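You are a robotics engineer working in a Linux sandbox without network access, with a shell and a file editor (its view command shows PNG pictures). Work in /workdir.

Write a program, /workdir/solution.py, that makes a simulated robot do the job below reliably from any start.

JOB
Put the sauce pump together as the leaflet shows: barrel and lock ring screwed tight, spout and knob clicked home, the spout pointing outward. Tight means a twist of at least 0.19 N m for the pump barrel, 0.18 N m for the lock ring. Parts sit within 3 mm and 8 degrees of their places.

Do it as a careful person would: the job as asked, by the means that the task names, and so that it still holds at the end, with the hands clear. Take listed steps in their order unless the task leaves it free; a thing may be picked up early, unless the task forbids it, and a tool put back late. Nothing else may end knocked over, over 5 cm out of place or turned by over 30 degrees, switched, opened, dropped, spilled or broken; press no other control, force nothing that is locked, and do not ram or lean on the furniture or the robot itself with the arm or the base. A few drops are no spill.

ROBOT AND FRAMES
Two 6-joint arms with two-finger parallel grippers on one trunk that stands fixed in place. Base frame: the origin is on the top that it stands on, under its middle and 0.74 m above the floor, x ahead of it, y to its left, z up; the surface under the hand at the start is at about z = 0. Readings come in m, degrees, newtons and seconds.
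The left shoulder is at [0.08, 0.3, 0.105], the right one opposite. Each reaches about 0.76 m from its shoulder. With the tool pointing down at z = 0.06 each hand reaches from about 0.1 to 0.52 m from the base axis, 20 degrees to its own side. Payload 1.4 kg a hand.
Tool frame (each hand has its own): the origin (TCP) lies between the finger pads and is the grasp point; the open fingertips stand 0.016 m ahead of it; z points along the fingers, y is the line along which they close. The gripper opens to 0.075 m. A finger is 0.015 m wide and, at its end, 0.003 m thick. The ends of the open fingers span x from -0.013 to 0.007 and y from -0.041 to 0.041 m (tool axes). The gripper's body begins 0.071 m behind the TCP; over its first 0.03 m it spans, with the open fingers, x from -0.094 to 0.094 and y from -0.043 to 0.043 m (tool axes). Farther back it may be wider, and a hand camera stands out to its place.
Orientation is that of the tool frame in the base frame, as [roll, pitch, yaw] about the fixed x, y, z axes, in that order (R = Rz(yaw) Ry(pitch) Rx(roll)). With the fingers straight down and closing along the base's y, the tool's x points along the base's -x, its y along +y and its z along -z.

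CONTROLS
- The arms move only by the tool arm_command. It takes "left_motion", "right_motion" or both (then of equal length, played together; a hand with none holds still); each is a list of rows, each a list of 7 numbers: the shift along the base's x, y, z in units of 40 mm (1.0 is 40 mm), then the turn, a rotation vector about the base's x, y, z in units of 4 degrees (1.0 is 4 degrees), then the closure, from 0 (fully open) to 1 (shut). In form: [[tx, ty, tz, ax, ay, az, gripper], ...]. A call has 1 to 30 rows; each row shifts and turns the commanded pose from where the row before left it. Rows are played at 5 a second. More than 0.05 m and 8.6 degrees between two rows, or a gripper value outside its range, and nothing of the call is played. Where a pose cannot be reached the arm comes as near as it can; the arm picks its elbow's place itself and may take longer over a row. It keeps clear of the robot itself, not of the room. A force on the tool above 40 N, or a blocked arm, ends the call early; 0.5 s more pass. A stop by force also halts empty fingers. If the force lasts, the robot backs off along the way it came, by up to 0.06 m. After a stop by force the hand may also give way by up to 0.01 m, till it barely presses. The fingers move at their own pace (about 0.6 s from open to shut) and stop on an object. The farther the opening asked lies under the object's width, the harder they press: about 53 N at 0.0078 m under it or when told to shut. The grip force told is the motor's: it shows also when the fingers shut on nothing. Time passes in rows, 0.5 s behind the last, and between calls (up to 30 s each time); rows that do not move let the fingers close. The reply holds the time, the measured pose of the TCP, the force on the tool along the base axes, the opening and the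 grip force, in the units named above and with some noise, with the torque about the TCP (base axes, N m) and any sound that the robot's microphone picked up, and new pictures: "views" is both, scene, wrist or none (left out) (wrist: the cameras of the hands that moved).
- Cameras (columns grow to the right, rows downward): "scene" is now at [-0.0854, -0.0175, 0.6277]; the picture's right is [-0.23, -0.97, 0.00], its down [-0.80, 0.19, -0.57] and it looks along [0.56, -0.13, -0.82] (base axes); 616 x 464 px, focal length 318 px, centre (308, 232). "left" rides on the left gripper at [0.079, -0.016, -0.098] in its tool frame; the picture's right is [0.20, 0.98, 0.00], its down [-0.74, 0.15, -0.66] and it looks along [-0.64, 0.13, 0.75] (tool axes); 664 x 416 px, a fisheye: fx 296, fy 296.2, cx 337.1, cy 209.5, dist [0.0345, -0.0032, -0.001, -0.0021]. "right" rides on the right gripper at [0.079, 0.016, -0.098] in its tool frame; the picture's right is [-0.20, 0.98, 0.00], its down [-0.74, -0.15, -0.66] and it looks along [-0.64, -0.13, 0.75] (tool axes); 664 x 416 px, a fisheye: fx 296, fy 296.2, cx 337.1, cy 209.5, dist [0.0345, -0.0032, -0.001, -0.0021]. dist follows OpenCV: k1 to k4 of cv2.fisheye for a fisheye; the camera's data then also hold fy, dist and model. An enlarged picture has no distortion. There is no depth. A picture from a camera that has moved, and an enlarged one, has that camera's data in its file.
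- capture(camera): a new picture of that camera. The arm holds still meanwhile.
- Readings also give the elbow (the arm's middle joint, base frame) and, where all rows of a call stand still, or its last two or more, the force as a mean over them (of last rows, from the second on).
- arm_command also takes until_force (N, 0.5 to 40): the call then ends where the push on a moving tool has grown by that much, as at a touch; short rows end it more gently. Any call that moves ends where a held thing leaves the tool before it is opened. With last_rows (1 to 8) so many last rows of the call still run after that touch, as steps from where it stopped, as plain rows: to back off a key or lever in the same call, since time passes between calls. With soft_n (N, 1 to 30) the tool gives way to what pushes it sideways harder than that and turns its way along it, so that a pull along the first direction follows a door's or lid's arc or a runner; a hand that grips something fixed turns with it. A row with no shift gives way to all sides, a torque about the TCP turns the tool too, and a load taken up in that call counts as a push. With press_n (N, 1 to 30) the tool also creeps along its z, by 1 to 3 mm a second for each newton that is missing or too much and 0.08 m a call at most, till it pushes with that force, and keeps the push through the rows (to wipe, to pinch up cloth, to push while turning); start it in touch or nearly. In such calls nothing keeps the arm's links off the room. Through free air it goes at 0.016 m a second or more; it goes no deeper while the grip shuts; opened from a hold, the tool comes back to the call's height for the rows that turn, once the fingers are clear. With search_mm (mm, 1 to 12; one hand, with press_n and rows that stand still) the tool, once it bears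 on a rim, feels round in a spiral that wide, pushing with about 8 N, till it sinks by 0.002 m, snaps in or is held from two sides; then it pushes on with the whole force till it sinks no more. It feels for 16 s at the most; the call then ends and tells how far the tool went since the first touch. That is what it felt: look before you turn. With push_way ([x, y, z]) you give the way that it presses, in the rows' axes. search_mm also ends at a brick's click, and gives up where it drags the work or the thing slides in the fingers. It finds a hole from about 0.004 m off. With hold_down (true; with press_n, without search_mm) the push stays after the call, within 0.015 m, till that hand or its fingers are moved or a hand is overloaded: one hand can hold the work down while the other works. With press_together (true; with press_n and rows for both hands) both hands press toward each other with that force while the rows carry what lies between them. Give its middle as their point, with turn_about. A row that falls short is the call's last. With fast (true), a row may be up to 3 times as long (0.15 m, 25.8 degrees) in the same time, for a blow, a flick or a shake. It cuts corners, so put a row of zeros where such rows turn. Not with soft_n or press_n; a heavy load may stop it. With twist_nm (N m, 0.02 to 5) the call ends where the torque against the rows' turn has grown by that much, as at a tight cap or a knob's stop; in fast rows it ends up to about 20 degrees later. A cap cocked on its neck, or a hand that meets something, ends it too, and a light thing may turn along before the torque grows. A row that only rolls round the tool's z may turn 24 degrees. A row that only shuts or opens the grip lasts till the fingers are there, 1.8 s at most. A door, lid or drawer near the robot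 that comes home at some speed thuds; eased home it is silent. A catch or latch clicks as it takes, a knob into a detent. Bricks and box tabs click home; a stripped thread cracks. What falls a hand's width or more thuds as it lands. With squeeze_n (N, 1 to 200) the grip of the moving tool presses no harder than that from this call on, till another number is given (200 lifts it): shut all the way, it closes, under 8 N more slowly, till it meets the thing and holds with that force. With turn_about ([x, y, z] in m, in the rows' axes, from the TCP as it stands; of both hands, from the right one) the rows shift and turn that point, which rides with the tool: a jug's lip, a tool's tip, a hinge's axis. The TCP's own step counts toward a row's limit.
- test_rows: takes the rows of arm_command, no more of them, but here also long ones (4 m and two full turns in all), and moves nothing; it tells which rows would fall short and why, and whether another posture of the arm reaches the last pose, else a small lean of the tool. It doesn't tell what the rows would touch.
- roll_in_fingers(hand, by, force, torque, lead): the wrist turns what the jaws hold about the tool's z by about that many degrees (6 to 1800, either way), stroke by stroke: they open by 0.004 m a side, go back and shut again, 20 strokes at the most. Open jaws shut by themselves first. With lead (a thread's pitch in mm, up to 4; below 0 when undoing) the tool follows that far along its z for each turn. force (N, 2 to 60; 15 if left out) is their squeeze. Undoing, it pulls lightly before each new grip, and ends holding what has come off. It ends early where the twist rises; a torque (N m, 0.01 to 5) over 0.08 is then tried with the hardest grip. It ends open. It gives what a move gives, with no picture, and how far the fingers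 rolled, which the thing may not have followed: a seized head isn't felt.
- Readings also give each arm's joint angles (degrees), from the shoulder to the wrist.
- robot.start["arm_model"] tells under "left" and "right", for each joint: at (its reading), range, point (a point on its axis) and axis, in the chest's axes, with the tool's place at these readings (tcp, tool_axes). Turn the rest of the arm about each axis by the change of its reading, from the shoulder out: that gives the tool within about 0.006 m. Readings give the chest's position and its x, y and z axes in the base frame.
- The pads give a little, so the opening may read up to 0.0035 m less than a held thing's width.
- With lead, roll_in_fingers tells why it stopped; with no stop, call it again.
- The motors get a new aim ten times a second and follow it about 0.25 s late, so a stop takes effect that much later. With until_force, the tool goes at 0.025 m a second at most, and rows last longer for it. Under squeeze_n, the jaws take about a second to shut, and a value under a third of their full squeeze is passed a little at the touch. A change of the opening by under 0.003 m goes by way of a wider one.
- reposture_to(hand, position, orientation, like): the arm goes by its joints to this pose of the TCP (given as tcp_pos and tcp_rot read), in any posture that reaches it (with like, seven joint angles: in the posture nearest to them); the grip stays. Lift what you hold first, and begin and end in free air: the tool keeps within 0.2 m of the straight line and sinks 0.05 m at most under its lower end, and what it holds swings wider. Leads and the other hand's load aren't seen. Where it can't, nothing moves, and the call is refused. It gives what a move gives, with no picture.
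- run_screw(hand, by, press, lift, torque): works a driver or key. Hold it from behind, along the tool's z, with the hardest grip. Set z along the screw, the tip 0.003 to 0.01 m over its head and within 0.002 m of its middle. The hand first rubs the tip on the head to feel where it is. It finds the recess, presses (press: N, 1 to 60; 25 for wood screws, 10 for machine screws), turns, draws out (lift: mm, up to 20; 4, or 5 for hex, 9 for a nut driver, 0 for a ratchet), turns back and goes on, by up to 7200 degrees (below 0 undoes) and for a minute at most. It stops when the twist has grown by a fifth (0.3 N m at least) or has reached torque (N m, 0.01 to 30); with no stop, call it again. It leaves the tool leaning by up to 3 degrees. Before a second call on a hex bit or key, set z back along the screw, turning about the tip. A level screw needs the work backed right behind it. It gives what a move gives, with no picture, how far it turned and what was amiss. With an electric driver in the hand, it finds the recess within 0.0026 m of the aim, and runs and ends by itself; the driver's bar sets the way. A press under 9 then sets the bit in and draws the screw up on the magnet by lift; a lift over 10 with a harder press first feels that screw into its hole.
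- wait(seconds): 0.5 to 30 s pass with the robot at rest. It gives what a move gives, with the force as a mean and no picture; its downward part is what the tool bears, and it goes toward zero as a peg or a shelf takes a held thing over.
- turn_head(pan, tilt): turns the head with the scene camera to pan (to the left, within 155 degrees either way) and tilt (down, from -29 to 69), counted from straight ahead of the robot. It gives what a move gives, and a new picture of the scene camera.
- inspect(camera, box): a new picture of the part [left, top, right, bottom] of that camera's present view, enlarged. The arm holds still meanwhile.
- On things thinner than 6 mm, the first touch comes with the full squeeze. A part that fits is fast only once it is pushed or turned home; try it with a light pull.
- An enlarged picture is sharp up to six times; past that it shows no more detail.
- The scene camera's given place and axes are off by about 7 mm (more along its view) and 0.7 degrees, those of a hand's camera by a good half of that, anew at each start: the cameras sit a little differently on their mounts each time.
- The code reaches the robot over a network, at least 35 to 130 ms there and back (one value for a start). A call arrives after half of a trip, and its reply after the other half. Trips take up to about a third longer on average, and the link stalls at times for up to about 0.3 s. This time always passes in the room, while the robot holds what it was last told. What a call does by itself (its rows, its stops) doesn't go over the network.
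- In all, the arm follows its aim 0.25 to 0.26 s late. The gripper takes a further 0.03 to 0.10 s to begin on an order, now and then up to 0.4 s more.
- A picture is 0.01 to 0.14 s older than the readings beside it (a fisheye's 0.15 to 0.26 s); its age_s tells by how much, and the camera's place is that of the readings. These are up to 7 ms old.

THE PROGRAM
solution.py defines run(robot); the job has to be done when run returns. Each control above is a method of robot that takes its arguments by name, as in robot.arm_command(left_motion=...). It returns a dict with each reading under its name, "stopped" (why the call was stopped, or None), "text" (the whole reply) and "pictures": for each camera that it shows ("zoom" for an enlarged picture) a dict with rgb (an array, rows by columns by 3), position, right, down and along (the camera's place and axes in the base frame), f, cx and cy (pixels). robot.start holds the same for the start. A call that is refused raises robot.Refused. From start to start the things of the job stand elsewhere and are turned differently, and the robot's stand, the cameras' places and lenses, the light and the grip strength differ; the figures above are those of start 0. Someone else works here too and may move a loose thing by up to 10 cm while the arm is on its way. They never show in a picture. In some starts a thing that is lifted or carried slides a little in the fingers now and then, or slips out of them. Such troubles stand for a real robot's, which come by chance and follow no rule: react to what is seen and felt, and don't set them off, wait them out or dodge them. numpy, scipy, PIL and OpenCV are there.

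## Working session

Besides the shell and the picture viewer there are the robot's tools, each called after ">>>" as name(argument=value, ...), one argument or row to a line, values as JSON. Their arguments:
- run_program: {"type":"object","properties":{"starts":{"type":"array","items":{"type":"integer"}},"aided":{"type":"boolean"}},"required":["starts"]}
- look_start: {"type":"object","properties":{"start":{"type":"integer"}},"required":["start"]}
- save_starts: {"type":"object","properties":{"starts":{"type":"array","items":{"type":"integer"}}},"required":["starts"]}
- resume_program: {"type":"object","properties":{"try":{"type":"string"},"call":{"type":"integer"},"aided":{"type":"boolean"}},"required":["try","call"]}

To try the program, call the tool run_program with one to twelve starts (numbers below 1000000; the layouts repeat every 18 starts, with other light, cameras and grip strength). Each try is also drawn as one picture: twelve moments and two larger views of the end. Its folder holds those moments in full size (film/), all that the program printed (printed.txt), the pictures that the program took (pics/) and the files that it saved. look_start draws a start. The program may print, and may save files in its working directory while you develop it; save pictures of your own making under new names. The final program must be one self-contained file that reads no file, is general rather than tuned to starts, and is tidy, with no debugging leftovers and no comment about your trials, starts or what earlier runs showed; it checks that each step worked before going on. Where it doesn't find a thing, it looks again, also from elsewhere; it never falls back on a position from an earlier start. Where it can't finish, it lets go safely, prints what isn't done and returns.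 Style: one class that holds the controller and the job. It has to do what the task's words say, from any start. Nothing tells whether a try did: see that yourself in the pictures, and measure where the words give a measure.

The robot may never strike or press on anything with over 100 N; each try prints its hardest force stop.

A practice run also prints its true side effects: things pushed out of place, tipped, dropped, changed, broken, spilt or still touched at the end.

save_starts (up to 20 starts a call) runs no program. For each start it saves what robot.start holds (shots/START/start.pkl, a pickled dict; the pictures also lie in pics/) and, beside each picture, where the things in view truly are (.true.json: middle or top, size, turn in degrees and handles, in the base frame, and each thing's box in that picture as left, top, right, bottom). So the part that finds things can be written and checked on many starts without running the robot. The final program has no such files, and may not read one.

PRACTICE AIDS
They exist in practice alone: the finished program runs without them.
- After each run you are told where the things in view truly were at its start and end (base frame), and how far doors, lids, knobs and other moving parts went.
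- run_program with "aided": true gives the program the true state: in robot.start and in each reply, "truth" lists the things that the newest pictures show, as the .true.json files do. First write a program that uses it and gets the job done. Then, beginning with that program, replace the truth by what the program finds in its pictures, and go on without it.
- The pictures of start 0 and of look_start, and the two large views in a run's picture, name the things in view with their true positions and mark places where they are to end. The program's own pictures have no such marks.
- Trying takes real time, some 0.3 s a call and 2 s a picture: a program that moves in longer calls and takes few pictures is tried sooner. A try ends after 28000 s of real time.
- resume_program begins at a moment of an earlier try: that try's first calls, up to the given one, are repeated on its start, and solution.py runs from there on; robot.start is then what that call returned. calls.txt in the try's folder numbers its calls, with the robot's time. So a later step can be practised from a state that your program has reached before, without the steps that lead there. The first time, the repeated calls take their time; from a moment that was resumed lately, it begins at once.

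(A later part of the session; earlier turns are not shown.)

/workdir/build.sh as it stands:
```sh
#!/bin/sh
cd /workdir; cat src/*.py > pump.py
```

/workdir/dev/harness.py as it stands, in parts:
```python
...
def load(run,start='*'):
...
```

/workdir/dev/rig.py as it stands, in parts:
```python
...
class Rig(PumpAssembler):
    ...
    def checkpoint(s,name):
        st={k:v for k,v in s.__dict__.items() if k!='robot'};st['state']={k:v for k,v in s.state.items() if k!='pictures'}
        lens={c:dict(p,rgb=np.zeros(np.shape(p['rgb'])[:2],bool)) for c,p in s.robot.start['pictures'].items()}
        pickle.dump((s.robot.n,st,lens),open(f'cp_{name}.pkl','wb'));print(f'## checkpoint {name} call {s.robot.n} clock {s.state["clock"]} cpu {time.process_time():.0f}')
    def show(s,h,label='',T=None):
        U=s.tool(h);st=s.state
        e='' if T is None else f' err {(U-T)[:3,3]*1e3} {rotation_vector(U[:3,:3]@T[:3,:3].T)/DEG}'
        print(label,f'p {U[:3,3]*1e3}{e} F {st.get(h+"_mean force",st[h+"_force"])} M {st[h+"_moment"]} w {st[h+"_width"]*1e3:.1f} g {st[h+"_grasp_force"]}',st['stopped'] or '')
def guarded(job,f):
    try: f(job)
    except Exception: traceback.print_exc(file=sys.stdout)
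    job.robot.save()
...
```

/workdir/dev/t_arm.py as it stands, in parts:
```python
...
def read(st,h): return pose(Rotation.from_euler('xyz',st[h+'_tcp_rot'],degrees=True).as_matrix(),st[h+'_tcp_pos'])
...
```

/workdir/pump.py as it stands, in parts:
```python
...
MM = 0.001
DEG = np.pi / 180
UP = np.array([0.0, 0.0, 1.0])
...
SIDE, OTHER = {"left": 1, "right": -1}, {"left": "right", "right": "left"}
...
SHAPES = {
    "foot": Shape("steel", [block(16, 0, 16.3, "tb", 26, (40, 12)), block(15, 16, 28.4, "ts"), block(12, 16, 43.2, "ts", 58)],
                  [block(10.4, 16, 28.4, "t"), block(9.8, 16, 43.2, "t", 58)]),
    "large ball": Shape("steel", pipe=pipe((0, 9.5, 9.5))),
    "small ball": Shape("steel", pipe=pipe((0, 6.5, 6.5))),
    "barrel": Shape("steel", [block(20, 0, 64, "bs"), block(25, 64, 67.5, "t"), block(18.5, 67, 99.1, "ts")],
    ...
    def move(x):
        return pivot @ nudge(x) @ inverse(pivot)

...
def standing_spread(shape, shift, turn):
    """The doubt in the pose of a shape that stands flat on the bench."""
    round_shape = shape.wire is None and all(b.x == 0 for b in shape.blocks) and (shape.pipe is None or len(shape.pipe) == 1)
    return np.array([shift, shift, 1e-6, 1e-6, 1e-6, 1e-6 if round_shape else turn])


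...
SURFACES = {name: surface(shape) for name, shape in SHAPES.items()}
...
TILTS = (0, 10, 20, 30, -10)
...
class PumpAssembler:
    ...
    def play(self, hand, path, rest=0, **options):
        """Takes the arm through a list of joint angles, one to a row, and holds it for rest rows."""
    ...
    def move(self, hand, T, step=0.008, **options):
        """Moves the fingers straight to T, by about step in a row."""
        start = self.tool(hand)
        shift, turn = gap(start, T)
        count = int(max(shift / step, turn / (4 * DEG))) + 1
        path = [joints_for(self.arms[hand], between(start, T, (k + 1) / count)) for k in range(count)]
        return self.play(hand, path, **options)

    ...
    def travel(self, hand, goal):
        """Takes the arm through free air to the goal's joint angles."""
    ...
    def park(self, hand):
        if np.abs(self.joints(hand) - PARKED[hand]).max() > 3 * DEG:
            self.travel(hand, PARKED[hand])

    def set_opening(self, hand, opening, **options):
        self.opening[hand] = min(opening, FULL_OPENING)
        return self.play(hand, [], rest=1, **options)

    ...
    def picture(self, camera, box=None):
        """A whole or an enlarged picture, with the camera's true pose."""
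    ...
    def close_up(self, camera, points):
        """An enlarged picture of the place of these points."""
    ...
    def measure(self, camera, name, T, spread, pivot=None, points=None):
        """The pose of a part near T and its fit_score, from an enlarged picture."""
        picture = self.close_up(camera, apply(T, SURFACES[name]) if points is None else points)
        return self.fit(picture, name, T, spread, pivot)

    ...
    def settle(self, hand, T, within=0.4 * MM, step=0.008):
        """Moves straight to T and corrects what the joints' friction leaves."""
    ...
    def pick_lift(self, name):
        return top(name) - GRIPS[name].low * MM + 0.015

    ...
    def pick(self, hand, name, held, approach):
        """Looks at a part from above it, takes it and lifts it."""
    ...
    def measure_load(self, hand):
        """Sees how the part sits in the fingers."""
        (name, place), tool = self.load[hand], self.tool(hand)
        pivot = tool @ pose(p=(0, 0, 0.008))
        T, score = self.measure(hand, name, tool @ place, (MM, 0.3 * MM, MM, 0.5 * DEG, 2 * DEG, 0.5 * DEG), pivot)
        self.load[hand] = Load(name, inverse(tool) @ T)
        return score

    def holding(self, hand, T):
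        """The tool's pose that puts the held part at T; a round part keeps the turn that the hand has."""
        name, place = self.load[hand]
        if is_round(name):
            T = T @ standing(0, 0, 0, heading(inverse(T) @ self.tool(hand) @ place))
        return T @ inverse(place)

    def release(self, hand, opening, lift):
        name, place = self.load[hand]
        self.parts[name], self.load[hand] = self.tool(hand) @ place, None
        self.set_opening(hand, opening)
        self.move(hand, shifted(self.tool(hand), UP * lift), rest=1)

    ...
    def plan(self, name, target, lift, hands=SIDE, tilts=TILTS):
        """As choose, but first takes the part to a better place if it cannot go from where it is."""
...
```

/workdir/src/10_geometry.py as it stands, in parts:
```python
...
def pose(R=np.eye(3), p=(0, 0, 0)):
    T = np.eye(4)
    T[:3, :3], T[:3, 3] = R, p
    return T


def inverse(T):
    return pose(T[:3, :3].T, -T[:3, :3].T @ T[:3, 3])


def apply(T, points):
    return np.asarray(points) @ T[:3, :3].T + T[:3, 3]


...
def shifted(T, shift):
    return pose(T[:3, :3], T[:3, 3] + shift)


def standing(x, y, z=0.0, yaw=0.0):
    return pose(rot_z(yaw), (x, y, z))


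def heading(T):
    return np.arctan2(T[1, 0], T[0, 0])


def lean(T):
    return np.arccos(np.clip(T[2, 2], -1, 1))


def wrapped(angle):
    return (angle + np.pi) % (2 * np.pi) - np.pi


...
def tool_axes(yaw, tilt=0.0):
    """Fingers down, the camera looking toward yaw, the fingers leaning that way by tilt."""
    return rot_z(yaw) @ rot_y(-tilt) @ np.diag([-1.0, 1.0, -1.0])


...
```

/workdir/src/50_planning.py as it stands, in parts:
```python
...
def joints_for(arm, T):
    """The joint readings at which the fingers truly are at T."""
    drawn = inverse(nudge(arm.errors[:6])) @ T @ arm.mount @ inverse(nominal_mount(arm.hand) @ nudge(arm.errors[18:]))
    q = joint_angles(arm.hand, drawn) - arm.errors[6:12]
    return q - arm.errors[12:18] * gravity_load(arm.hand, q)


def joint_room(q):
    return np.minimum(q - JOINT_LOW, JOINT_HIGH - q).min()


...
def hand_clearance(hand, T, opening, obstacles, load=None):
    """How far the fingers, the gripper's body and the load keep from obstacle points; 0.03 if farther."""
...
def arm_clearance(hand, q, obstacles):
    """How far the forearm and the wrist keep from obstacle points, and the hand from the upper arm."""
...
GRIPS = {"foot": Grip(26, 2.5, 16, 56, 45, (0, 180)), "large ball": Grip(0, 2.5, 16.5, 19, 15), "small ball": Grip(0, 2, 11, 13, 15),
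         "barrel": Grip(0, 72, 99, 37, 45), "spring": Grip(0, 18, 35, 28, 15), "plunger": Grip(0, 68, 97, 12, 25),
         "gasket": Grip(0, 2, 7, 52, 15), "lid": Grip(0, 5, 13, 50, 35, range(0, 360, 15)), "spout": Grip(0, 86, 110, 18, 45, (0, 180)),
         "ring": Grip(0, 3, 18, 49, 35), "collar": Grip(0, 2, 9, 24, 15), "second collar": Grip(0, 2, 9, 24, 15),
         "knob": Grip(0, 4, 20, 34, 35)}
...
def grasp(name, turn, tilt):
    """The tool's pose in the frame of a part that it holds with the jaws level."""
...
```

>>> resume_program(
  try="015_start0",
  call=327,
  aided=true,
)

```text
start 0: the program ran to its end; ended at 615 s after 35 calls; force stops 0; side effects: barrel is still touched; picture: runs/018_start0/film.png
truly, at the start (base frame, m): valve foot middle [0.172, 0.018, 0.022], turned -99.0 degrees; large ball middle [0.241, -0.008, 0.01], turned -103.0 degrees; small ball middle [0.322, -0.217, 0.007], turned 2.0 degrees; return spring middle [0.173, -0.191, 0.018], turned -171.0 degrees; plunger middle [0.254, -0.063, 0.05], turned -151.0 degrees; lid gasket middle [0.319, 0.005, 0.004], turned 174.0 degrees; pump lid middle [0.426, 0.031, 0.007], turned -89.0 degrees; portion collar middle [0.406, -0.236, 0.005], turned -87.0 degrees; portion collar middle [0.352, -0.323, 0.005], turned 129.0 degrees; pump barrel middle [0.283, 0.142, 0.05], turned 43.0 degrees; spout tube middle [0.403, -0.129, 0.068], turned 6.0 degrees; lock ring middle [0.521, -0.269, 0.009], turned 26.0 degrees; plunger knob middle [0.273, -0.35, 0.012], turned 17.0 degrees; jet strainer middle [0.391, -0.453, 0.016], turned 90.0 degrees; jet strainer middle [0.347, -0.453, 0.016], turned 90.0 degrees; jet strainer middle [0.303, -0.453, 0.016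], turned 90.0 degrees
truly, at the end (base frame, m): valve foot middle [0.179, 0.008, 0.022], turned 48.0 degrees; small ball middle [0.201, 0.032, 0.025], turned 43.0 degrees; return spring middle [0.173, -0.191, 0.018], turned -171.0 degrees; plunger middle [0.254, -0.063, 0.05], turned -151.0 degrees; lid gasket middle [0.319, 0.005, 0.004], turned 174.0 degrees; pump lid middle [0.426, 0.031, 0.007], turned -89.0 degrees; portion collar middle [0.406, -0.236, 0.005], turned -87.0 degrees; portion collar middle [0.352, -0.323, 0.005], turned 129.0 degrees; pump barrel middle [0.162, -0.011, 0.068], turned -43.0 degrees; spout tube middle [0.403, -0.129, 0.068], turned 6.0 degrees; lock ring middle [0.521, -0.269, 0.009], turned 26.0 degrees; plunger knob middle [0.273, -0.35, 0.012], turned 17.0 degrees; drying block middle [0.323, -0.137, 0.017], turned -84.0 degrees; jet strainer middle [0.259, -0.497, 0.016], turned 90.0 degrees; jet strainer middle [0.259, -0.453, 0.016], turned 90.0 degrees; spray header middle [0.305, -0.72, 0.02], turned -90.0 degrees
resumed at 327 drift 0.0005385164807134439
press p [168.38 -17.68 101.41] F [2.41, -4.0, 15.4] M [0.17, -0.07, 0.03] w 35.8 g 52.1 
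press p [168.28 -17.67 100.91] F [3.02, -3.3, 19.98] M [0.1, -0.01, 0.03] w 35.8 g 52.5 
press p [168.09 -16.56  99.53] F [1.69, -2.39, 23.41] M [0.01, -0.17, 0.05] w 35.8 g 52.2 
press p [167.82 -16.14  98.04] F [2.23, -3.78, 27.46] M [0.07, -0.2, 0.06] w 35.7 g 51.6 
press p [167.74 -16.11  95.85] F [2.66, -5.22, 30.37] M [0.36, -0.41, -0.01] w 35.7 g 51.9 
127.5 F [2.02, -0.62, 26.67] M [-0.26, -0.19, 0.03] e foot [170.   8.  22.] y89.0 t0 | barrel [170. -18.  68.] y30.0 t0 set() 
121.6 F [2.02, -2.1, 27.77] M [-0.42, -0.21, 0.04] e foot [170.   8.  22.] y89.0 t0 | barrel [170. -18.  68.] y24.0 t0 set() 
116.2 F [2.46, -5.25, 30.23] M [0.19, -0.02, 0.16] e foot [170.   8.  22.] y89.0 t0 | barrel [170. -18.  68.] y19.0 t0 set() 
110.5 F [1.47, -0.78, 26.76] M [-0.41, 0.03, 0.21] e foot [170.   8.  22.] y89.0 t0 | barrel [169. -18.  68.] y13.0 t0 set() 
104.9 F [2.55, -4.15, 29.3] M [0.13, 0.3, 0.24] e foot [170.   8.  22.] y89.0 t0 | barrel [169. -18.  68.] y8.0 t0 set() 
98.9 F [3.55, -4.83, 30.59] M [0.07, 0.71, 0.32] e foot [170.   8.  22.] y88.0 t0 | barrel [169. -18.  68.] y2.0 t0 set() 
94.0 F [2.83, -3.97, 29.18] M [-0.11, 0.71, 0.55] e foot [170.   8.  22.] y87.0 t0 | barrel [169. -18.  68.] y-3.0 t0 set() 
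88.9 F [-0.67, -3.82, 28.51] M [-0.16, 0.17, 0.58] e foot [170.   8.  22.] y82.0 t0 | barrel [167. -18.  68.] y-8.0 t0 set() 
83.0 F [-1.46, -2.1, 27.08] M [-0.27, 0.23, 0.57] e foot [170.   8.  22.] y77.0 t0 | barrel [164. -17.  68.] y-14.0 t0 set() 
76.8 F [-2.0, -3.75, 28.81] M [-0.07, 0.41, 0.56] e foot [173.   9.  22.] y71.0 t0 | barrel [164. -16.  68.] y-20.0 t0 set() 
71.1 F [-1.81, -4.9, 29.61] M [0.15, 0.76, 0.67] e foot [174.   9.  22.] y65.0 t0 | barrel [163. -15.  68.] y-26.0 t0 set() 
64.8 F [-3.1, -5.4, 30.17] M [0.43, 0.7, 0.6] e foot [176.   8.  22.] y59.0 t0 | barrel [162. -14.  68.] y-32.0 t0 set() 
58.9 F [-3.43, -3.57, 29.28] M [0.0, 0.5, 0.57] e foot [177.   8.  22.] y53.0 t0 | barrel [162. -13.  68.] y-38.0 t0 set() 
53.5 F [-4.85, -5.68, 31.26] M [0.41, 0.62, 0.7] e foot [179.   8.  22.] y48.0 t0 | barrel [162. -11.  68.] y-43.0 t0 set()
```

```bash
cd /workdir; head -9 runs/018_start0/printed.txt | cut -c1-170
```

```text
resumed at 327 drift 0.0005385164807134439
press p [168.38 -17.68 101.41] F [2.41, -4.0, 15.4] M [0.17, -0.07, 0.03] w 35.8 g 52.1 
press p [168.28 -17.67 100.91] F [3.02, -3.3, 19.98] M [0.1, -0.01, 0.03] w 35.8 g 52.5 
press p [168.09 -16.56  99.53] F [1.69, -2.39, 23.41] M [0.01, -0.17, 0.05] w 35.8 g 52.2 
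press p [167.82 -16.14  98.04] F [2.23, -3.78, 27.46] M [0.07, -0.2, 0.06] w 35.7 g 51.6 
press p [167.74 -16.11  95.85] F [2.66, -5.22, 30.37] M [0.36, -0.41, -0.01] w 35.7 g 51.9 
127.5 F [2.02, -0.62, 26.67] M [-0.26, -0.19, 0.03] e foot [170.   8.  22.] y89.0 t0 | barrel [170. -18.  68.] y30.0 t0 set() 
121.6 F [2.02, -2.1, 27.77] M [-0.42, -0.21, 0.04] e foot [170.   8.  22.] y89.0 t0 | barrel [170. -18.  68.] y24.0 t0 set() 
116.2 F [2.46, -5.25, 30.23] M [0.19, -0.02, 0.16] e foot [170.   8.  22.] y89.0 t0 | barrel [170. -18.  68.] y19.0 t0 set() 
```

```bash
cd /workdir
cat > src/80_fitting.py <<'EOF'

    # ------------------------------------------------------------ fitting and screwing

    def push(self, hand):
        return self.state.get(hand + "_mean force", self.state[hand + "_force"])[2]

    def press(self, hand, force):
        """Bears down with about this force; the push stays until the hand moves or opens."""
        for _ in range(5):
            missing = force - self.push(hand)
            if missing < 1.5 or self.move(hand, shifted(self.tool(hand), -UP * missing / 2500), MM, rest=2)["stopped"]:
                break

    def held(self, hand):
        return self.tool(hand) @ self.load[hand].place

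    def lower(self, hand, T, force, step=MM):
        """Lowers the held part slowly toward T and tells how far above T it stays."""
        self.move(hand, self.holding(hand, T), step, until_force=force, rest=2)
        return (self.held(hand) - T)[2, 3]

    def turn(self, hand, axis, angle, sink=0.0, step=6 * DEG, **options):
        """Turns the hand about the upright line through axis, sinking on the way; tells how far it turned."""
        start, count = self.tool(hand), int(abs(angle) / step) + 1
        about = standing(*axis[:2])
        path = [joints_for(self.arms[hand], about @ standing(0, 0, -sink * share, angle * share) @ inverse(about) @ start)
                for share in np.arange(1, count + 1) / count]
        self.play(hand, path, rest=2, **options)
        return wrapped(heading(self.tool(hand)) - heading(start) - angle / 2) + angle / 2

    def sweep(self, hand, name, T):
        """The longest range of turns through which the hand can screw the part at T: its start and its length."""
        arm, obstacles, opening = self.arms[hand], self.obstacles(without=[name]), GRIPS[name].width * MM + 0.01
        free = []
        for turn in range(0, 360, 10):
            tool = standing(*T[:3, 3]) @ grasp(name, turn, 0)
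            q = joints_for(arm, tool)
            free.append(joint_room(q) > 8 * DEG and hand_clearance(hand, tool, opening, obstacles) > 5 * MM
                        and arm_clearance(hand, q, obstacles) > 0.012)
        lengths = [next((k for k in range(19) if not free[(first - k) % 36]), 19) - 1 for first in range(36)]
        first = int(np.argmax(lengths))
        return first * 10, lengths[first] * 10 * DEG

    def screw(self, hand, name):
        """Screws the held part down, stroke by stroke, and tightens it."""
        grip, T = GRIPS[name], self.held(hand)
        first, length = self.sweep(hand, name, T)
        angle, total = (heading(self.tool(hand)) - heading(tool_axes(first * DEG)) + length + DEG) % (2 * np.pi), 0
        for stroke in range(16):
            self.press(hand, 7)
            turned = -self.turn(hand, T[:3, 3], -angle, PITCH * angle / (2 * np.pi), twist_nm=0.15)
            total += turned
            self.show(hand,f'stroke {stroke} {turned/DEG:.0f} of {angle/DEG:.0f} total {total/DEG:.0f}')
            tight = self.state["stopped"]
            self.set_opening(hand, grip.width * MM + 0.01)
            self.load[hand], T = None, shifted(T, -UP * PITCH * turned / (2 * np.pi))
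            self.turn(hand, T[:3, 3], (heading(tool_axes(first * DEG)) - heading(self.tool(hand)) + 20 * DEG) % (2 * np.pi) - 20 * DEG, step=8 * DEG)
            T = self.parts[name] = self.measure(hand, name, standing(*T[:3, 3]), (MM, MM, 0.5 * MM, 0, 0, 0))[0]
            self.truth('foot','barrel','ring')
            self.settle(hand, T @ grasp(name, first, 0))
            self.set_opening(hand, 0, squeeze_n=grip.force)
            self.play(hand, [], rest=2)
            angle = length
            if tight:
                break
        self.press(hand, 22)
        self.show(hand,'pressed')
        for k in range(12):
            self.turn(hand, T[:3, 3], -4 * DEG, step=2 * DEG)
            self.show(hand,f'tighten {k}')
            if self.state[hand + "_moment"][2] > 0.42:
                break
        self.set_opening(hand, grip.width * MM + 0.01)
        self.move(hand, shifted(self.tool(hand), UP * self.pick_lift(name)), rest=1)
EOF
sed -i 's/^TILTS = /PITCH = 0.002\nTILTS = /' src/50_planning.py; sh build.sh
cat >> dev/rig.py <<'EOF'
def truth(s,*names):
    if not any(any(n in t['name'] for n in names) for t in s.state.get('truth',[])): s.picture('scene')
    print('    T:',' | '.join(f"{t['name']} {np.array(t['centre'])*1e3} y{t['yaw']} t{t['tilt']} z{np.array(t['foot_top_z'])*1e3}" for t in s.state.get('truth',[]) if any(n in t['name'] for n in names)))
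Rig.truth=truth
def look(s,*names):
    F=s.parts['foot'];s.close_up('scene',apply(F,[(x,y,z) for x in(-.04,.11) for y in(-.04,.04) for z in(0,.18)]));s.truth(*names)
Rig.look=look
EOF
cat > solution.py <<'EOF'
import sys; sys.path.insert(0,'/workdir/dev')
from rig import *
def go(j):
    h='left';T=j.G@standing(0,0,.022)
    print('stays',j.lower(h,T,8));j.show(h,'on')
    j.screw(h,'barrel');j.park(h);j.look('foot','barrel')
    F=j.parts['foot']=j.measure('scene','foot',j.parts['foot'],standing_spread(SHAPES['foot'],3*MM,6*DEG))[0]
    j.parts['barrel']=F@standing(0,0,.018)
    j.measure('scene','barrel',j.parts['barrel'],(MM,MM,MM,0,0,0))
    j.play(h,[],rest=1);j.checkpoint('barrel')
def run(robot): guarded(Rig(robot,(14,'over')),go)
EOF
```

```text
(no output)
```

>>> resume_program(
  try="014_start0",
  call=220,
  aided=true,
)

```text
start 0: the program ran to its end; ended at 609 s after 120 calls; force stops 0; side effects: none; picture: runs/019_start0/film.png
truly, at the start (base frame, m): valve foot middle [0.172, 0.018, 0.022], turned -99.0 degrees; large ball middle [0.241, -0.008, 0.01], turned -103.0 degrees; small ball middle [0.322, -0.217, 0.007], turned 2.0 degrees; return spring middle [0.173, -0.191, 0.018], turned -171.0 degrees; plunger middle [0.254, -0.063, 0.05], turned -151.0 degrees; lid gasket middle [0.319, 0.005, 0.004], turned 174.0 degrees; pump lid middle [0.426, 0.031, 0.007], turned -89.0 degrees; portion collar middle [0.406, -0.236, 0.005], turned -87.0 degrees; portion collar middle [0.352, -0.323, 0.005], turned 129.0 degrees; pump barrel middle [0.283, 0.142, 0.05], turned 43.0 degrees; spout tube middle [0.403, -0.129, 0.068], turned 6.0 degrees; lock ring middle [0.521, -0.269, 0.009], turned 26.0 degrees; plunger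 knob middle [0.273, -0.35, 0.012], turned 17.0 degrees; jet strainer middle [0.391, -0.453, 0.016], turned 90.0 degrees; jet strainer middle [0.347, -0.453, 0.016], turned 90.0 degrees; jet strainer middle [0.303, -0.453, 0.016], turned 90.0 degrees
truly, at the end (base frame, m): valve foot middle [0.166, 0.023, 0.022], turned 63.0 degrees; small ball middle [0.181, 0.051, 0.025], turned 60.0 degrees; return spring middle [0.173, -0.191, 0.018], turned -171.0 degrees; plunger middle [0.254, -0.063, 0.05], turned -151.0 degrees; lid gasket middle [0.319, 0.005, 0.004], turned 174.0 degrees; pump lid middle [0.426, 0.031, 0.007], turned -89.0 degrees; portion collar middle [0.406, -0.236, 0.005], turned -87.0 degrees; portion collar middle [0.352, -0.323, 0.005], turned 129.0 degrees; pump barrel middle [0.154, -0.001, 0.068], turned -29.0 degrees; spout tube middle [0.403, -0.129, 0.068], turned 6.0 degrees; lock ring middle [0.521, -0.269, 0.009], turned 26.0 degrees; plunger knob middle [0.273, -0.35, 0.012], turned 17.0 degrees; jet strainer middle [0.259, -0.497, 0.016], turned 90.0 degrees; jet strainer middle [0.259, -0.453, 0.016], turned 90.0 degrees; spray header middle [0.305, -0.72, 0.02], turned -90.0 degrees; jet strainer middle [0.303, -0.497, 0.016], turned 90.0 degrees
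 180 total 1004 p [165.08 -16.44 106.22] F [-0.61, -0.85, 8.48] M [0.05, 0.15, 0.1] w 35.5 g 43.2 
  [297] fit barrel 0.63 at [165.11 -15.23  18.39] d [-1.4   0.6   0.45] w [ 0. -0.  0.]
    T: valve foot [167.  10.  22.] y86.0 t0 z[ 0. 44.] | return spring [ 173. -191.   18.] y-171.0 t0 z[ 0. 36.] | pump barrel [165. -16.  69.] y76.0 t0 z[ 19. 119.] | lock ring [ 521. -269.    9.] y26.0 t0 z[ 0. 19.]
stroke 6 66 of 180 total 1070 p [163.14 -14.72 106.01] F [1.2, -1.2, 3.2] M [-0.13, 0.07, -0.09] w 35.6 g 43.1 stopped in row 12 (left hand): the torque grew by the amount asked; the commanded pose is now the measured one
  [307] fit barrel 0.65 at [163.51 -14.63  17.7 ] d [-1.61  0.6  -0.32] w [ 0. -0.  0.]
    T: valve foot [166.  11.  22.] y85.0 t0 z[ 0. 44.] | return spring [ 173. -191.   18.] y-171.0 t0 z[ 0. 36.] | pump barrel [163. -15.  68.] y9.0 t0 z[ 18. 118.] | lock ring [ 521. -269.    9.] y26.0 t0 z[ 0. 19.]
pressed p [161.5  -14.7  101.79] F [2.91, -1.53, 19.95] M [0.55, -0.02, -0.21] w 36.0 g 41.2 
tighten 0 p [161.32 -14.71 101.12] F [2.15, -0.17, 17.71] M [0.47, -0.06, 0.03] w 35.6 g 39.8 
tighten 1 p [160.97 -14.84 100.63] F [2.03, 0.22, 17.86] M [0.45, -0.11, 0.19] w 35.6 g 39.7 
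tighten 2 p [160.92 -14.73 100.5 ] F [2.59, -0.82, 18.57] M [0.52, -0.14, 0.22] w 35.6 g 39.6 
tighten 3 p [160.99 -14.41 100.08] F [2.66, -2.25, 19.42] M [0.56, -0.11, 0.24] w 35.7 g 39.9 
tighten 4 p [160.05 -13.52 100.23] F [2.4, -3.32, 17.97] M [0.58, -0.18, 0.25] w 35.7 g 40.1 
tighten 5 p [158.83 -13.14  99.93] F [0.24, -0.8, 15.53] M [0.42, -0.07, 0.31] w 35.6 g 40.1 
tighten 6 p [158.68 -12.94  99.87] F [0.29, -0.73, 15.37] M [0.34, -0.18, 0.36] w 35.6 g 40.4 
tighten 7 p [157.24 -10.45  99.53] F [-0.76, -1.31, 16.59] M [0.38, -0.36, 0.39] w 35.6 g 39.6 
tighten 8 p [155.93  -7.67  99.87] F [-2.68, -1.49, 15.55] M [0.44, -0.59, 0.32] w 35.6 g 40.2 
tighten 9 p [154.4   -4.78  99.82] F [-2.25, -2.14, 15.58] M [0.5, -0.6, 0.31] w 35.6 g 39.6 
tighten 10 p [154.56  -2.49  99.97] F [-3.09, 1.07, 11.47] M [0.16, -0.45, 0.29] w 35.6 g 40.0 
tighten 11 p [155.93  -0.31 100.33] F [-4.31, 1.15, 10.06] M [0.24, -0.44, 0.27] w 35.6 g 40.2 
    T: valve foot [166.  23.  22.] y63.0 t0 z[ 0. 44.] | pump barrel [154.  -1.  68.] y-29.0 t0 z[ 18. 118.]
  [338] fit foot 0.32 at [171.7  -5.2  -0. ] d [ 1.78 13.22  0.  ] w [ 0.    0.   -7.75]
  [339] fit barrel 0.07 at [171.54  -6.37  27.85] d [-0.16 -1.17  9.85] w [ 0. -0. -0.]
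## checkpoint barrel call 340 clock 608.8 cpu 5
```

```bash
cd /workdir; head -24 runs/019_start0/printed.txt | cut -c1-190
```

```text
resumed at 220 drift 0.0007810249675906563
stays 0.002263944915114696
on p [169.82 -16.18 112.33] F [-0.7, 0.7, 0.1] M [0.08, -0.12, -0.03] w 35.1 g 41.5 stopped in row 17 (left hand): the force on the tool changed by as much as was asked; the commanded pose n
stroke 0 104 of 105 total 104 p [172.33 -18.92 111.31] F [-1.68, 0.05, 4.21] M [-0.31, -0.13, 0.02] w 35.1 g 41.3 
  [226] fit barrel 0.64 at [170.03 -17.61  22.64] d [ 0.69  0.93 -0.28] w [ 0. -0. -0.]
    T: valve foot [170.   8.  22.] y89.0 t0 z[ 0. 44.] | return spring [ 173. -191.   18.] y-171.0 t0 z[ 0. 36.] | pump barrel [169. -18.  74.] y-106.0 t0 z[ 24. 124.] | lock ring [ 521. -26
stroke 1 180 of 180 total 284 p [170.49 -18.18 109.56] F [-0.89, -1.47, 5.84] M [0.03, 0.15, 0.06] w 35.8 g 43.6 
  [240] fit barrel 0.57 at [169.8  -17.47  21.77] d [-0.22  0.15  0.13] w [-0. -0. -0.]
    T: valve foot [170.   8.  22.] y89.0 t0 z[ 0. 44.] | return spring [ 173. -191.   18.] y-171.0 t0 z[ 0. 36.] | pump barrel [169. -18.  73.] y75.0 t0 z[ 23. 123.] | lock ring [ 521. -269.
stroke 2 180 of 180 total 464 p [168.2  -17.66 108.25] F [-1.45, -1.84, 8.49] M [0.24, 0.17, 0.05] w 35.9 g 43.6 
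  [255] fit barrel 0.58 at [167.91 -16.97  20.81] d [-1.89  0.5   0.05] w [-0.  0.  0.]
    T: valve foot [169.   9.  22.] y88.0 t0 z[ 0. 44.] | return spring [ 173. -191.   18.] y-171.0 t0 z[ 0. 36.] | pump barrel [168. -17.  72.] y-105.0 t0 z[ 22. 122.] | lock ring [ 521. -26
stroke 3 180 of 180 total 644 p [167.99 -17.76 107.11] F [-0.17, -2.05, 6.48] M [0.21, 0.2, 0.08] w 35.6 g 43.2 
  [269] fit barrel 0.60 at [168.   -16.64  19.72] d [ 0.09  0.32 -0.1 ] w [0. 0. 0.]
    T: valve foot [169.   9.  22.] y88.0 t0 z[ 0. 44.] | return spring [ 173. -191.   18.] y-171.0 t0 z[ 0. 36.] | pump barrel [168. -17.  71.] y76.0 t0 z[ 21. 121.] | lock ring [ 521. -269.
stroke 4 180 of 180 total 824 p [167.21 -16.75 107.05] F [-1.6, -2.17, 6.27] M [0.05, 0.1, 0.01] w 35.7 g 43.9 
  [283] fit barrel 0.62 at [166.52 -15.82  18.95] d [-1.48  0.82  0.23] w [ 0. -0.  0.]
    T: valve foot [168.   9.  22.] y86.0 t0 z[ 0. 44.] | return spring [ 173. -191.   18.] y-171.0 t0 z[ 0. 36.] | pump barrel [166. -17.  70.] y-105.0 t0 z[ 20. 120.] | lock ring [ 521. -26
stroke 5 180 of 180 total 1004 p [165.08 -16.44 106.22] F [-0.61, -0.85, 8.48] M [0.05, 0.15, 0.1] w 35.5 g 43.2 
  [297] fit barrel 0.63 at [165.11 -15.23  18.39] d [-1.4   0.6   0.45] w [ 0. -0.  0.]
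    T: valve foot [167.  10.  22.] y86.0 t0 z[ 0. 44.] | return spring [ 173. -191.   18.] y-171.0 t0 z[ 0. 36.] | pump barrel [165. -16.  69.] y76.0 t0 z[ 19. 119.] | lock ring [ 521. -269.
stroke 6 66 of 180 total 1070 p [163.14 -14.72 106.01] F [1.2, -1.2, 3.2] M [-0.13, 0.07, -0.09] w 35.6 g 43.1 stopped in row 12 (left hand): the torque grew by the amount asked; the command
  [307] fit barrel 0.65 at [163.51 -14.63  17.7 ] d [-1.61  0.6  -0.32] w [ 0. -0.  0.]
    T: valve foot [166.  11.  22.] y85.0 t0 z[ 0. 44.] | return spring [ 173. -191.   18.] y-171.0 t0 z[ 0. 36.] | pump barrel [163. -15.  68.] y9.0 t0 z[ 18. 118.] | lock ring [ 521. -269. 
```

```bash
cd /workdir; python3 - <<'EOF'
s=open('src/80_fitting.py').read()
a=s.index('        self.press(hand, 22)')
s=s[:a]+'''        self.press(hand, 27)
        self.show(hand,'pressed')
        turned = self.turn(hand, T[:3, 3], -45 * DEG, step=2 * DEG, twist_nm=0.38)
        self.show(hand,f'tightened {turned/DEG:.0f}')
        self.set_opening(hand, grip.width * MM + 0.01)
        self.move(hand, shifted(self.tool(hand), UP * self.pick_lift(name)), rest=1)

    def bring(self, name, entry, seat, hands=SIDE, tilts=TILTS, target=None):
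        lift = (entry - seat)[2, 3] + 0.02
        hand, held, take, put = self.plan(name, seat, lift, hands, tilts)
        print(name, hand, 'tilt', np.round(lean(held)/DEG), 'merit', np.round([take.merit, put.merit], 2))
        self.pick(hand, name, held, take)
        self.travel(hand, joints_for(self.arms[hand], shifted(put.place, UP * lift) @ inverse(self.load[hand].place)))
        self.settle(hand, self.holding(hand, shifted(entry, UP * 0.012)), MM)
        self.measure_load(hand)
        return hand, put
'''
s=s.replace("            self.truth('foot','barrel','ring')\n","")
open('src/80_fitting.py','w').write(s)
EOF
sh build.sh
cat > solution.py <<'EOF'
import sys; sys.path.insert(0,'/workdir/dev')
from rig import *
def go(j):
    h='left';T=j.G@standing(0,0,.022)
    j.lower(h,T,8);j.verbose=False
    j.screw(h,'barrel');j.park(h);j.look('foot','barrel');j.verbose=True
    B=j.parts['barrel']=j.measure('scene','barrel',j.parts['barrel'],(2*MM,2*MM,.5*MM,0,0,0))[0]
    F=j.parts['foot']=j.measure('scene','foot',standing(*B[:2,3],0,heading(j.parts['foot'])),standing_spread(SHAPES['foot'],MM,6*DEG))[0]
    j.parts['barrel']=B=F@standing(0,0,.018)
    j.play(h,[],rest=1);j.checkpoint('barrel')
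    for name,entry,seat,ref in (('spring',.118,.102,'barrel'),('plunger',.118,.064,'barrel'),('gasket',.118,.086,'barrel')):
        above=.166 if name=='gasket' else entry
        h,put=j.bring(name,F@standing(0,0,above),F@standing(0,0,seat))
        if name=='gasket':
            j.settle(h,j.holding(h,F@standing(0,0,entry+.012)),MM,.004)
        G,_=j.measure(h,ref,j.parts[ref],(MM,MM,.5*MM,0,0,0));G=standing(*G[:2,3],G[2,3]-.018,heading(F))
        j.settle(h,j.holding(h,G@standing(0,0,entry+.004)));j.show(h,'above')
        print('stays',1e3*j.lower(h,G@standing(0,0,seat),6));j.show(h,'in');j.look(name)
        j.release(h,put.opening,.02+entry-seat+(.05 if name=='gasket' else 0));print([l for l in j.state['text'].split('\n') if not l.startswith(('left','right','chest','head','clock'))])
        j.close_up(h,apply(j.parts['barrel'],SURFACES['barrel']))
        j.park(h);j.look(name,'foot')
        if name=='spring': j.parts[name]=F@standing(0,0,.029)
        j.play(h,[],rest=1);j.checkpoint(name)
def run(robot): guarded(Rig(robot,(14,'over')),go)
EOF
```

```text
(no output)
```

>>> resume_program(
  try="014_start0",
  call=220,
  aided=true,
)

```text
start 0: the program ran to its end; ended at 769 s after 201 calls; force stops 0; side effects: none; picture: runs/020_start0/film.png
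truly, at the start (base frame, m): valve foot middle [0.172, 0.018, 0.022], turned -99.0 degrees; large ball middle [0.241, -0.008, 0.01], turned -103.0 degrees; small ball middle [0.322, -0.217, 0.007], turned 2.0 degrees; return spring middle [0.173, -0.191, 0.018], turned -171.0 degrees; plunger middle [0.254, -0.063, 0.05], turned -151.0 degrees; lid gasket middle [0.319, 0.005, 0.004], turned 174.0 degrees; pump lid middle [0.426, 0.031, 0.007], turned -89.0 degrees; portion collar middle [0.406, -0.236, 0.005], turned -87.0 degrees; portion collar middle [0.352, -0.323, 0.005], turned 129.0 degrees; pump barrel middle [0.283, 0.142, 0.05], turned 43.0 degrees; spout tube middle [0.403, -0.129, 0.068], turned 6.0 degrees; lock ring middle [0.521, -0.269, 0.009], turned 26.0 degrees; plunger knob middle [0.273, -0.35, 0.012], turned 17.0 degrees; jet strainer middle [0.391, -0.453, 0.016], turned 90.0 degrees; jet strainer middle [0.347, -0.453, 0.016], turned 90.0 degrees; jet strainer middle [0.303, -0.453, 0.016], turned 90.0 degrees
truly, at the end (base frame, m): valve foot middle [0.161, 0.015, 0.022], turned 79.0 degrees; small ball middle [0.167, 0.046, 0.025], turned 74.0 degrees; plunger middle [0.157, -0.011, 0.116], turned -132.0 degrees; lid gasket middle [0.156, -0.01, 0.09], turned 154.0 degrees; pump lid middle [0.426, 0.031, 0.007], turned -89.0 degrees; portion collar middle [0.406, -0.236, 0.005], turned -87.0 degrees; portion collar middle [0.352, -0.323, 0.005], turned 129.0 degrees; pump barrel middle [0.157, -0.011, 0.068], turned -13.0 degrees; spout tube middle [0.403, -0.129, 0.068], turned 6.0 degrees; lock ring middle [0.521, -0.269, 0.009], turned 26.0 degrees; plunger knob middle [0.273, -0.35, 0.012], turned 17.0 degrees; jet strainer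 middle [0.259, -0.497, 0.016], turned 90.0 degrees; jet strainer middle [0.259, -0.453, 0.016], turned 90.0 degrees; spray header middle [0.305, -0.72, 0.02], turned -90.0 degrees; jet strainer middle [0.303, -0.497, 0.016], turned 90.0 degrees; jet strainer middle [0.303, -0.453, 0.016], turned 90.0 degrees
t spring 0.64 at [158.28 -10.88 131.32] d [-0.24 -1.06  0.89] w [ 0.78 -0.29  0.02]
  [340] fit barrel 0.64 at [156.28 -10.88  17.89] d [-1.5  -1.61 -0.11] w [ 0. -0. -0.]
above p [155.96 -13.29 156.26] F [0.3, -0.5, -0.9] M [0.05, 0.0, 0.01] w 27.7 g 10.0 
stays -0.7176593255503877
in p [156.85 -13.77 135.2 ] F [0.44, 1.99, 0.55] M [0.03, 0.02, -0.06] w 27.7 g 10.3 
    T: return spring [157. -10. 118.] y-178.0 t1 z[100. 137.]
[]
    T: valve foot [161.  15.  22.] y79.0 t0 z[ 0. 44.] | return spring [157. -11.  48.] y-178.0 t0 z[30. 66.]
## checkpoint spring call 355 clock 649.0 cpu 9
plunger right tilt 160.0 merit [2.97 2.95]
  [359] fit plunger 0.79 at [254.18 -63.78  -0.  ] d [-0.21 -0.85 -0.  ] w [ 0. -0. -0.]
  [368] fit plunger 0.68 at [254.67 -63.8   44.19] d [0.13 0.26 0.78] w [ 0.62 -0.32 -0.  ]
  [371] fit plunger 0.75 at [157.97 -10.12 129.97] d [-0.13 -0.26  0.14] w [0.11 0.05 0.  ]
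  [372] fit barrel 0.61 at [157.25 -11.    16.61] d [-0.53 -1.73 -1.39] w [ 0. -0.  0.]
above p [157.13 -13.27 204.14] F [0.0, 1.3, 0.9] M [-0.01, -0.01, -0.01] w 11.2 g 22.1 
stays 4.496907419058727
in p [157.21 -14.55 150.99] F [-1.0, -1.7, -0.6] M [0.03, 0.02, -0.02] w 11.2 g 22.5 stopped in row 27 (right hand): the force on the tool changed by as much as was asked; the commanded pose now lies on the row's line, as far along as the tool got
    T: plunger [157. -10. 116.] y-132.0 t1 z[ 66. 165.] | plunger knob [ 273. -350.   12.] y17.0 t0 z[ 0. 23.]
[]
    T: valve foot [161.  15.  22.] y79.0 t0 z[ 0. 44.] | plunger [157. -11. 116.] y-132.0 t0 z[ 66. 165.] | plunger knob [ 273. -350.   12.] y17.0 t0 z[ 0. 23.]
## checkpoint plunger call 388 clock 710.2 cpu 12
gasket left tilt 160.0 merit [2.98 1.8 ]
  [392] fit gasket 0.97 at [319.     4.44   0.  ] d [-0.03 -0.46  0.  ] w [-0. -0. -0.]
  [402] fit gasket 0.83 at [319.04   3.15  19.  ] d [ 1.58 -1.62  0.3 ] w [-0.01 -0.1  -0.01]
  [405] fit gasket 0.72 at [157.67  -9.11 177.58] d [ 0.07 -0.04 -0.06] w [-0.2  -0.09  0.01]
  [407] fit barrel 0.62 at [157.44 -10.49  18.08] d [-0.34 -1.22  0.08] w [ 0. -0.  0.]
above p [154.46  -2.48 140.8 ] F [-0.5, 0.0, 0.1] M [-0.01, -0.01, 0.0] w 49.7 g 13.7 
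stays 2.0829242707056386
in p [153.92  -2.19 107.45] F [0.25, -1.84, 0.75] M [0.02, 0.01, -0.02] w 49.7 g 13.4 
    T: lid gasket [157. -10.  92.] y154.0 t1 z[87. 97.]
[]
    T: valve foot [161.  15.  22.] y79.0 t0 z[ 0. 44.] | lid gasket [156. -10.  90.] y154.0 t0 z[86. 94.]
## checkpoint gasket call 421 clock 769.1 cpu 15
```

```bash
cd /workdir; grep -v '^stroke' runs/020_start0/printed.txt | head -28 | cut -c1-190
```

```text
resumed at 220 drift 0.0007810249675906563
pressed p [158.44 -11.99  98.08] F [5.1, -1.34, 26.84] M [0.78, -0.04, -0.11] w 36.0 g 40.1 
tightened -28 p [155.26  -9.95 100.64] F [2.0, -3.9, 8.8] M [0.39, -0.29, -0.11] w 35.9 g 40.1 stopped in row 18 (left hand): the torque grew by the amount asked; the commanded pose is now t
    T: valve foot [161.  15.  22.] y79.0 t0 z[ 0. 44.] | pump barrel [157. -11.  68.] y-13.0 t0 z[ 18. 118.]
  [320] fit barrel 0.69 at [157.55 -10.32  17.01] d [-4.41  2.82  0.02] w [-0. -0. -0.]
  [321] fit foot 0.60 at [157.78  -9.27   0.  ] d [0.23 1.05 0.  ] w [-0.    0.   -9.77]
## checkpoint barrel call 322 clock 595.5 cpu 5
spring right tilt 170.0 merit [2.82 1.9 ]
  [326] fit spring 0.55 at [ 173.69 -191.73   -0.  ] d [-0.28 -0.84 -0.  ] w [ 0.   -0.    0.24]
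  [335] fit spring 0.63 at [ 174.51 -189.75   31.51] d [0.54 0.82 0.43] w [-0.17 -0.31 -0.04]
  [339] fit spring 0.64 at [158.28 -10.88 131.32] d [-0.24 -1.06  0.89] w [ 0.78 -0.29  0.02]
  [340] fit barrel 0.64 at [156.28 -10.88  17.89] d [-1.5  -1.61 -0.11] w [ 0. -0. -0.]
above p [155.96 -13.29 156.26] F [0.3, -0.5, -0.9] M [0.05, 0.0, 0.01] w 27.7 g 10.0 
stays -0.7176593255503877
in p [156.85 -13.77 135.2 ] F [0.44, 1.99, 0.55] M [0.03, 0.02, -0.06] w 27.7 g 10.3 
    T: return spring [157. -10. 118.] y-178.0 t1 z[100. 137.]
[]
    T: valve foot [161.  15.  22.] y79.0 t0 z[ 0. 44.] | return spring [157. -11.  48.] y-178.0 t0 z[30. 66.]
## checkpoint spring call 355 clock 649.0 cpu 9
plunger right tilt 160.0 merit [2.97 2.95]
  [359] fit plunger 0.79 at [254.18 -63.78  -0.  ] d [-0.21 -0.85 -0.  ] w [ 0. -0. -0.]
  [368] fit plunger 0.68 at [254.67 -63.8   44.19] d [0.13 0.26 0.78] w [ 0.62 -0.32 -0.  ]
  [371] fit plunger 0.75 at [157.97 -10.12 129.97] d [-0.13 -0.26  0.14] w [0.11 0.05 0.  ]
  [372] fit barrel 0.61 at [157.25 -11.    16.61] d [-0.53 -1.73 -1.39] w [ 0. -0.  0.]
above p [157.13 -13.27 204.14] F [0.0, 1.3, 0.9] M [-0.01, -0.01, -0.01] w 11.2 g 22.1 
stays 4.496907419058727
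in p [157.21 -14.55 150.99] F [-1.0, -1.7, -0.6] M [0.03, 0.02, -0.02] w 11.2 g 22.5 stopped in row 27 (right hand): the force on the tool changed by as much as was asked; the commanded pose
    T: plunger [157. -10. 116.] y-132.0 t1 z[ 66. 165.] | plunger knob [ 273. -350.   12.] y17.0 t0 z[ 0. 23.]
```

```bash
cd /workdir; cat > solution.py <<'EOF'
import sys; sys.path.insert(0,'/workdir/dev')
from rig import *
def notes(j): return [l for l in j.state['text'].split('\n') if not l.startswith(('left','right','chest','head','clock'))]
def go(j):
    F=j.parts['foot']=j.measure('scene','foot',j.parts['foot'],standing_spread(SHAPES['foot'],MM,2*DEG))[0]
    h,put=j.bring('lid',F@standing(0,0,.166),F@standing(0,0,.094))
    j.settle(h,j.holding(h,F@standing(0,0,.130)),MM,.004)
    G,_=j.measure(h,'barrel',j.parts['barrel'],(MM,MM,.5*MM,0,0,0));G=standing(*G[:2,3],G[2,3]-.018,heading(F))
    j.settle(h,j.holding(h,G@standing(0,0,.122)));j.show(h,'above')
    print('stays',1e3*j.lower(h,G@standing(0,0,.094),6));j.show(h,'in')
    j.release(h,put.opening,.085);j.park(h);j.look('lid','foot')
    L=j.parts['lid']=j.measure('scene','lid',F@standing(0,0,.094),(MM,MM,.5*MM,.5*DEG,.5*DEG,2*DEG))[0]
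    j.play(h,[],rest=1);j.checkpoint('lid')
    h,put=j.bring('spout',F@standing(.058,0,.097),F@standing(.058,0,.028))
    L,_=j.measure(h,'lid',L,(MM,MM,.5*MM,.5*DEG,.5*DEG,DEG))
    T=standing(*apply(L,(.058,0,.003)),heading(F))
    j.settle(h,j.holding(h,shifted(T,UP*.004)));j.show(h,'above')
    print('stays',1e3*j.lower(h,shifted(T,-UP*.01),6));j.show(h,'in')
    j.settle(h,j.holding(h,F@standing(.058,0,.050)),.5*MM,.003);j.show(h,'over socket');j.look('spout','foot')
    j.play(h,[],rest=1);j.checkpoint('socket')
    print('stays',1e3*j.lower(h,F@standing(.058,0,.02),8));j.show(h,'in');print(j.held(h)[:3,3]*1e3,notes(j));j.look('spout','foot')
    for k in range(5):
        j.move(h,shifted(j.tool(h),-UP*.003),MM,rest=2);j.show(h,'push');print(j.held(h)[:3,3]*1e3,notes(j)[:1])
        if j.state['stopped'] or notes(j): break
    j.look('spout','foot')
def run(robot): guarded(Rig(robot,(20,'gasket')),go)
EOF
```

```text
(no output)
```

>>> resume_program(
  try="020_start0",
  call=421,
  aided=true,
)

```text
start 0: the program ran to its end; ended at 894 s after 85 calls; force stops 0; side effects: spout tube is still touched; picture: runs/021_start0/film.png
truly, at the start (base frame, m): valve foot middle [0.172, 0.018, 0.022], turned -99.0 degrees; large ball middle [0.241, -0.008, 0.01], turned -103.0 degrees; small ball middle [0.322, -0.217, 0.007], turned 2.0 degrees; return spring middle [0.173, -0.191, 0.018], turned -171.0 degrees; plunger middle [0.254, -0.063, 0.05], turned -151.0 degrees; lid gasket middle [0.319, 0.005, 0.004], turned 174.0 degrees; pump lid middle [0.426, 0.031, 0.007], turned -89.0 degrees; portion collar middle [0.406, -0.236, 0.005], turned -87.0 degrees; portion collar middle [0.352, -0.323, 0.005], turned 129.0 degrees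; pump barrel middle [0.283, 0.142, 0.05], turned 43.0 degrees; spout tube middle [0.403, -0.129, 0.068], turned 6.0 degrees; lock ring middle [0.521, -0.269, 0.009], turned 26.0 degrees; plunger knob middle [0.273, -0.35, 0.012], turned 17.0 degrees; jet strainer middle [0.391, -0.453, 0.016], turned 90.0 degrees; jet strainer middle [0.347, -0.453, 0.016], turned 90.0 degrees; jet strainer middle [0.303, -0.453, 0.016], turned 90.0 degrees
truly, at the end (base frame, m): valve foot middle [0.164, 0.014, 0.022], turned 77.0 degrees; small ball middle [0.171, 0.046, 0.025], turned 70.0 degrees; plunger middle [0.158, -0.007, 0.116], turned -130.0 degrees; lid gasket middle [0.158, -0.011, 0.09], turned 154.0 degrees; pump lid middle [0.15, 0.017, 0.102], turned 115.0 degrees; portion collar middle [0.352, -0.323, 0.005], turned 129.0 degrees; pump barrel middle [0.158, -0.011, 0.068], turned -15.0 degrees; spout tube middle [0.183, 0.079, 0.089], turned 81.0 degrees; plunger knob middle [0.273, -0.35, 0.012], turned 17.0 degrees; drying block middle [0.323, -0.138, 0.017], turned -85.0 degrees; sauce pump leaflet middle [0.61, 0.036, 0.133], turned -90.0 degrees
 0.87 at [158.79  -9.97  15.62] d [ 1.   -0.7  -2.38] w [0. 0. 0.]
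above p [166.51 -17.6  141.73] F [1.1, 1.6, 0.8] M [0.0, 0.0, 0.01] w 49.0 g 31.2 
stays 25.676522480290842
in p [165.83 -18.35 139.59] F [0.2, 0.9, 1.3] M [-0.05, 0.01, -0.02] w 49.0 g 30.9 stopped in row 5 (right hand): the force on the tool changed by as much as was asked; the commanded pose now lies on the row's line, as far along as the tool got
    T: valve foot [163.  16.  22.] y78.0 t0 z[ 0. 44.] | lid gasket [158. -10.  90.] y155.0 t0 z[86. 94.] | pump lid [158.  17. 110.] y78.0 t35 z[ 63. 158.]
  [464] fit lid 0.34 at [162.29  -7.39  91.35] d [ 3.21  1.08 -2.65] w [ 0.85 -0.23  8.62]
## checkpoint lid call 465 clock 830.6 cpu 5
spout right tilt 160.0 merit [2.83 2.83]
  [469] fit spout 0.72 at [ 373.85 -132.09    4.01] d [-0.7   0.08  0.03] w [0.02 0.   0.6 ]
  [480] fit spout 0.60 at [ 375.07 -133.15   62.88] d [ 0.22 -0.6   0.19] w [-0.29 -0.13 -0.07]
  [484] fit spout 0.88 at [171.67  48.42 108.98] d [ 0.22  0.33 -0.08] w [ 0.06 -0.05 -0.03]
  [485] fit lid 0.04 at [163.71  -8.49  91.37] d [ 1.43 -1.09  0.02] w [-0.08 -0.13  4.38]
above p [161.84  46.48 202.72] F [0.1, 0.6, -2.0] M [-0.04, 0.02, 0.03] w 16.8 g 45.1 
stays 1.1567848170841444
in p [160.01  46.55 189.67] F [0.78, 2.49, 0.47] M [0.0, 0.01, 0.03] w 16.8 g 45.1 
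over socket p [172.17  41.81 153.4 ] F [-1.3, -0.3, -1.1] M [0.34, 0.05, 0.05] w 16.8 g 45.6 
    T: valve foot [164.  15.  22.] y77.0 t0 z[ 0. 44.] | spout tube [178.  82. 122.] y81.0 t13 z[ 51. 193.]
## checkpoint socket call 497 clock 877.0 cpu 7
stays 0.4407914315959389
in p [174.83  40.27 123.75] F [1.24, 2.64, 0.94] M [0.14, -0.05, 0.0] w 16.8 g 44.6 
[178.64  41.64  20.44] []
    T: valve foot [164.  15.  22.] y77.0 t0 z[ 0. 44.] | spout tube [183.  79.  93.] y81.0 t14 z[ 22. 164.]
push p [174.1  41.1 121.3] F [1.15, 2.07, 1.44] M [0.23, -0.06, -0.02] w 16.8 g 44.9 
[177.96  42.63  17.99] []
push p [174.24  41.44 119.07] F [0.74, 3.15, 5.59] M [0.14, -0.07, -0.02] w 16.8 g 45.2 
[178.14  43.15  15.77] []
push p [173.85  41.01 118.29] F [0.79, 1.9, 11.42] M [0.15, -0.04, 0.01] w 16.8 g 45.0 
[177.89  43.23  15.01] []
push p [174.43  40.59 117.56] F [0.32, 0.26, 14.94] M [0.12, -0.09, -0.02] w 16.8 g 44.8 
[178.57  43.17  14.28] []
push p [175.3   39.88 116.71] F [-1.04, -0.82, 18.69] M [0.11, -0.02, -0.04] w 16.8 g 45.0 
[179.57  42.98  13.45] []
    T: valve foot [164.  14.  22.] y77.0 t0 z[ 0. 44.] | spout tube [183.  79.  89.] y81.0 t15 z[ 17. 160.]
```

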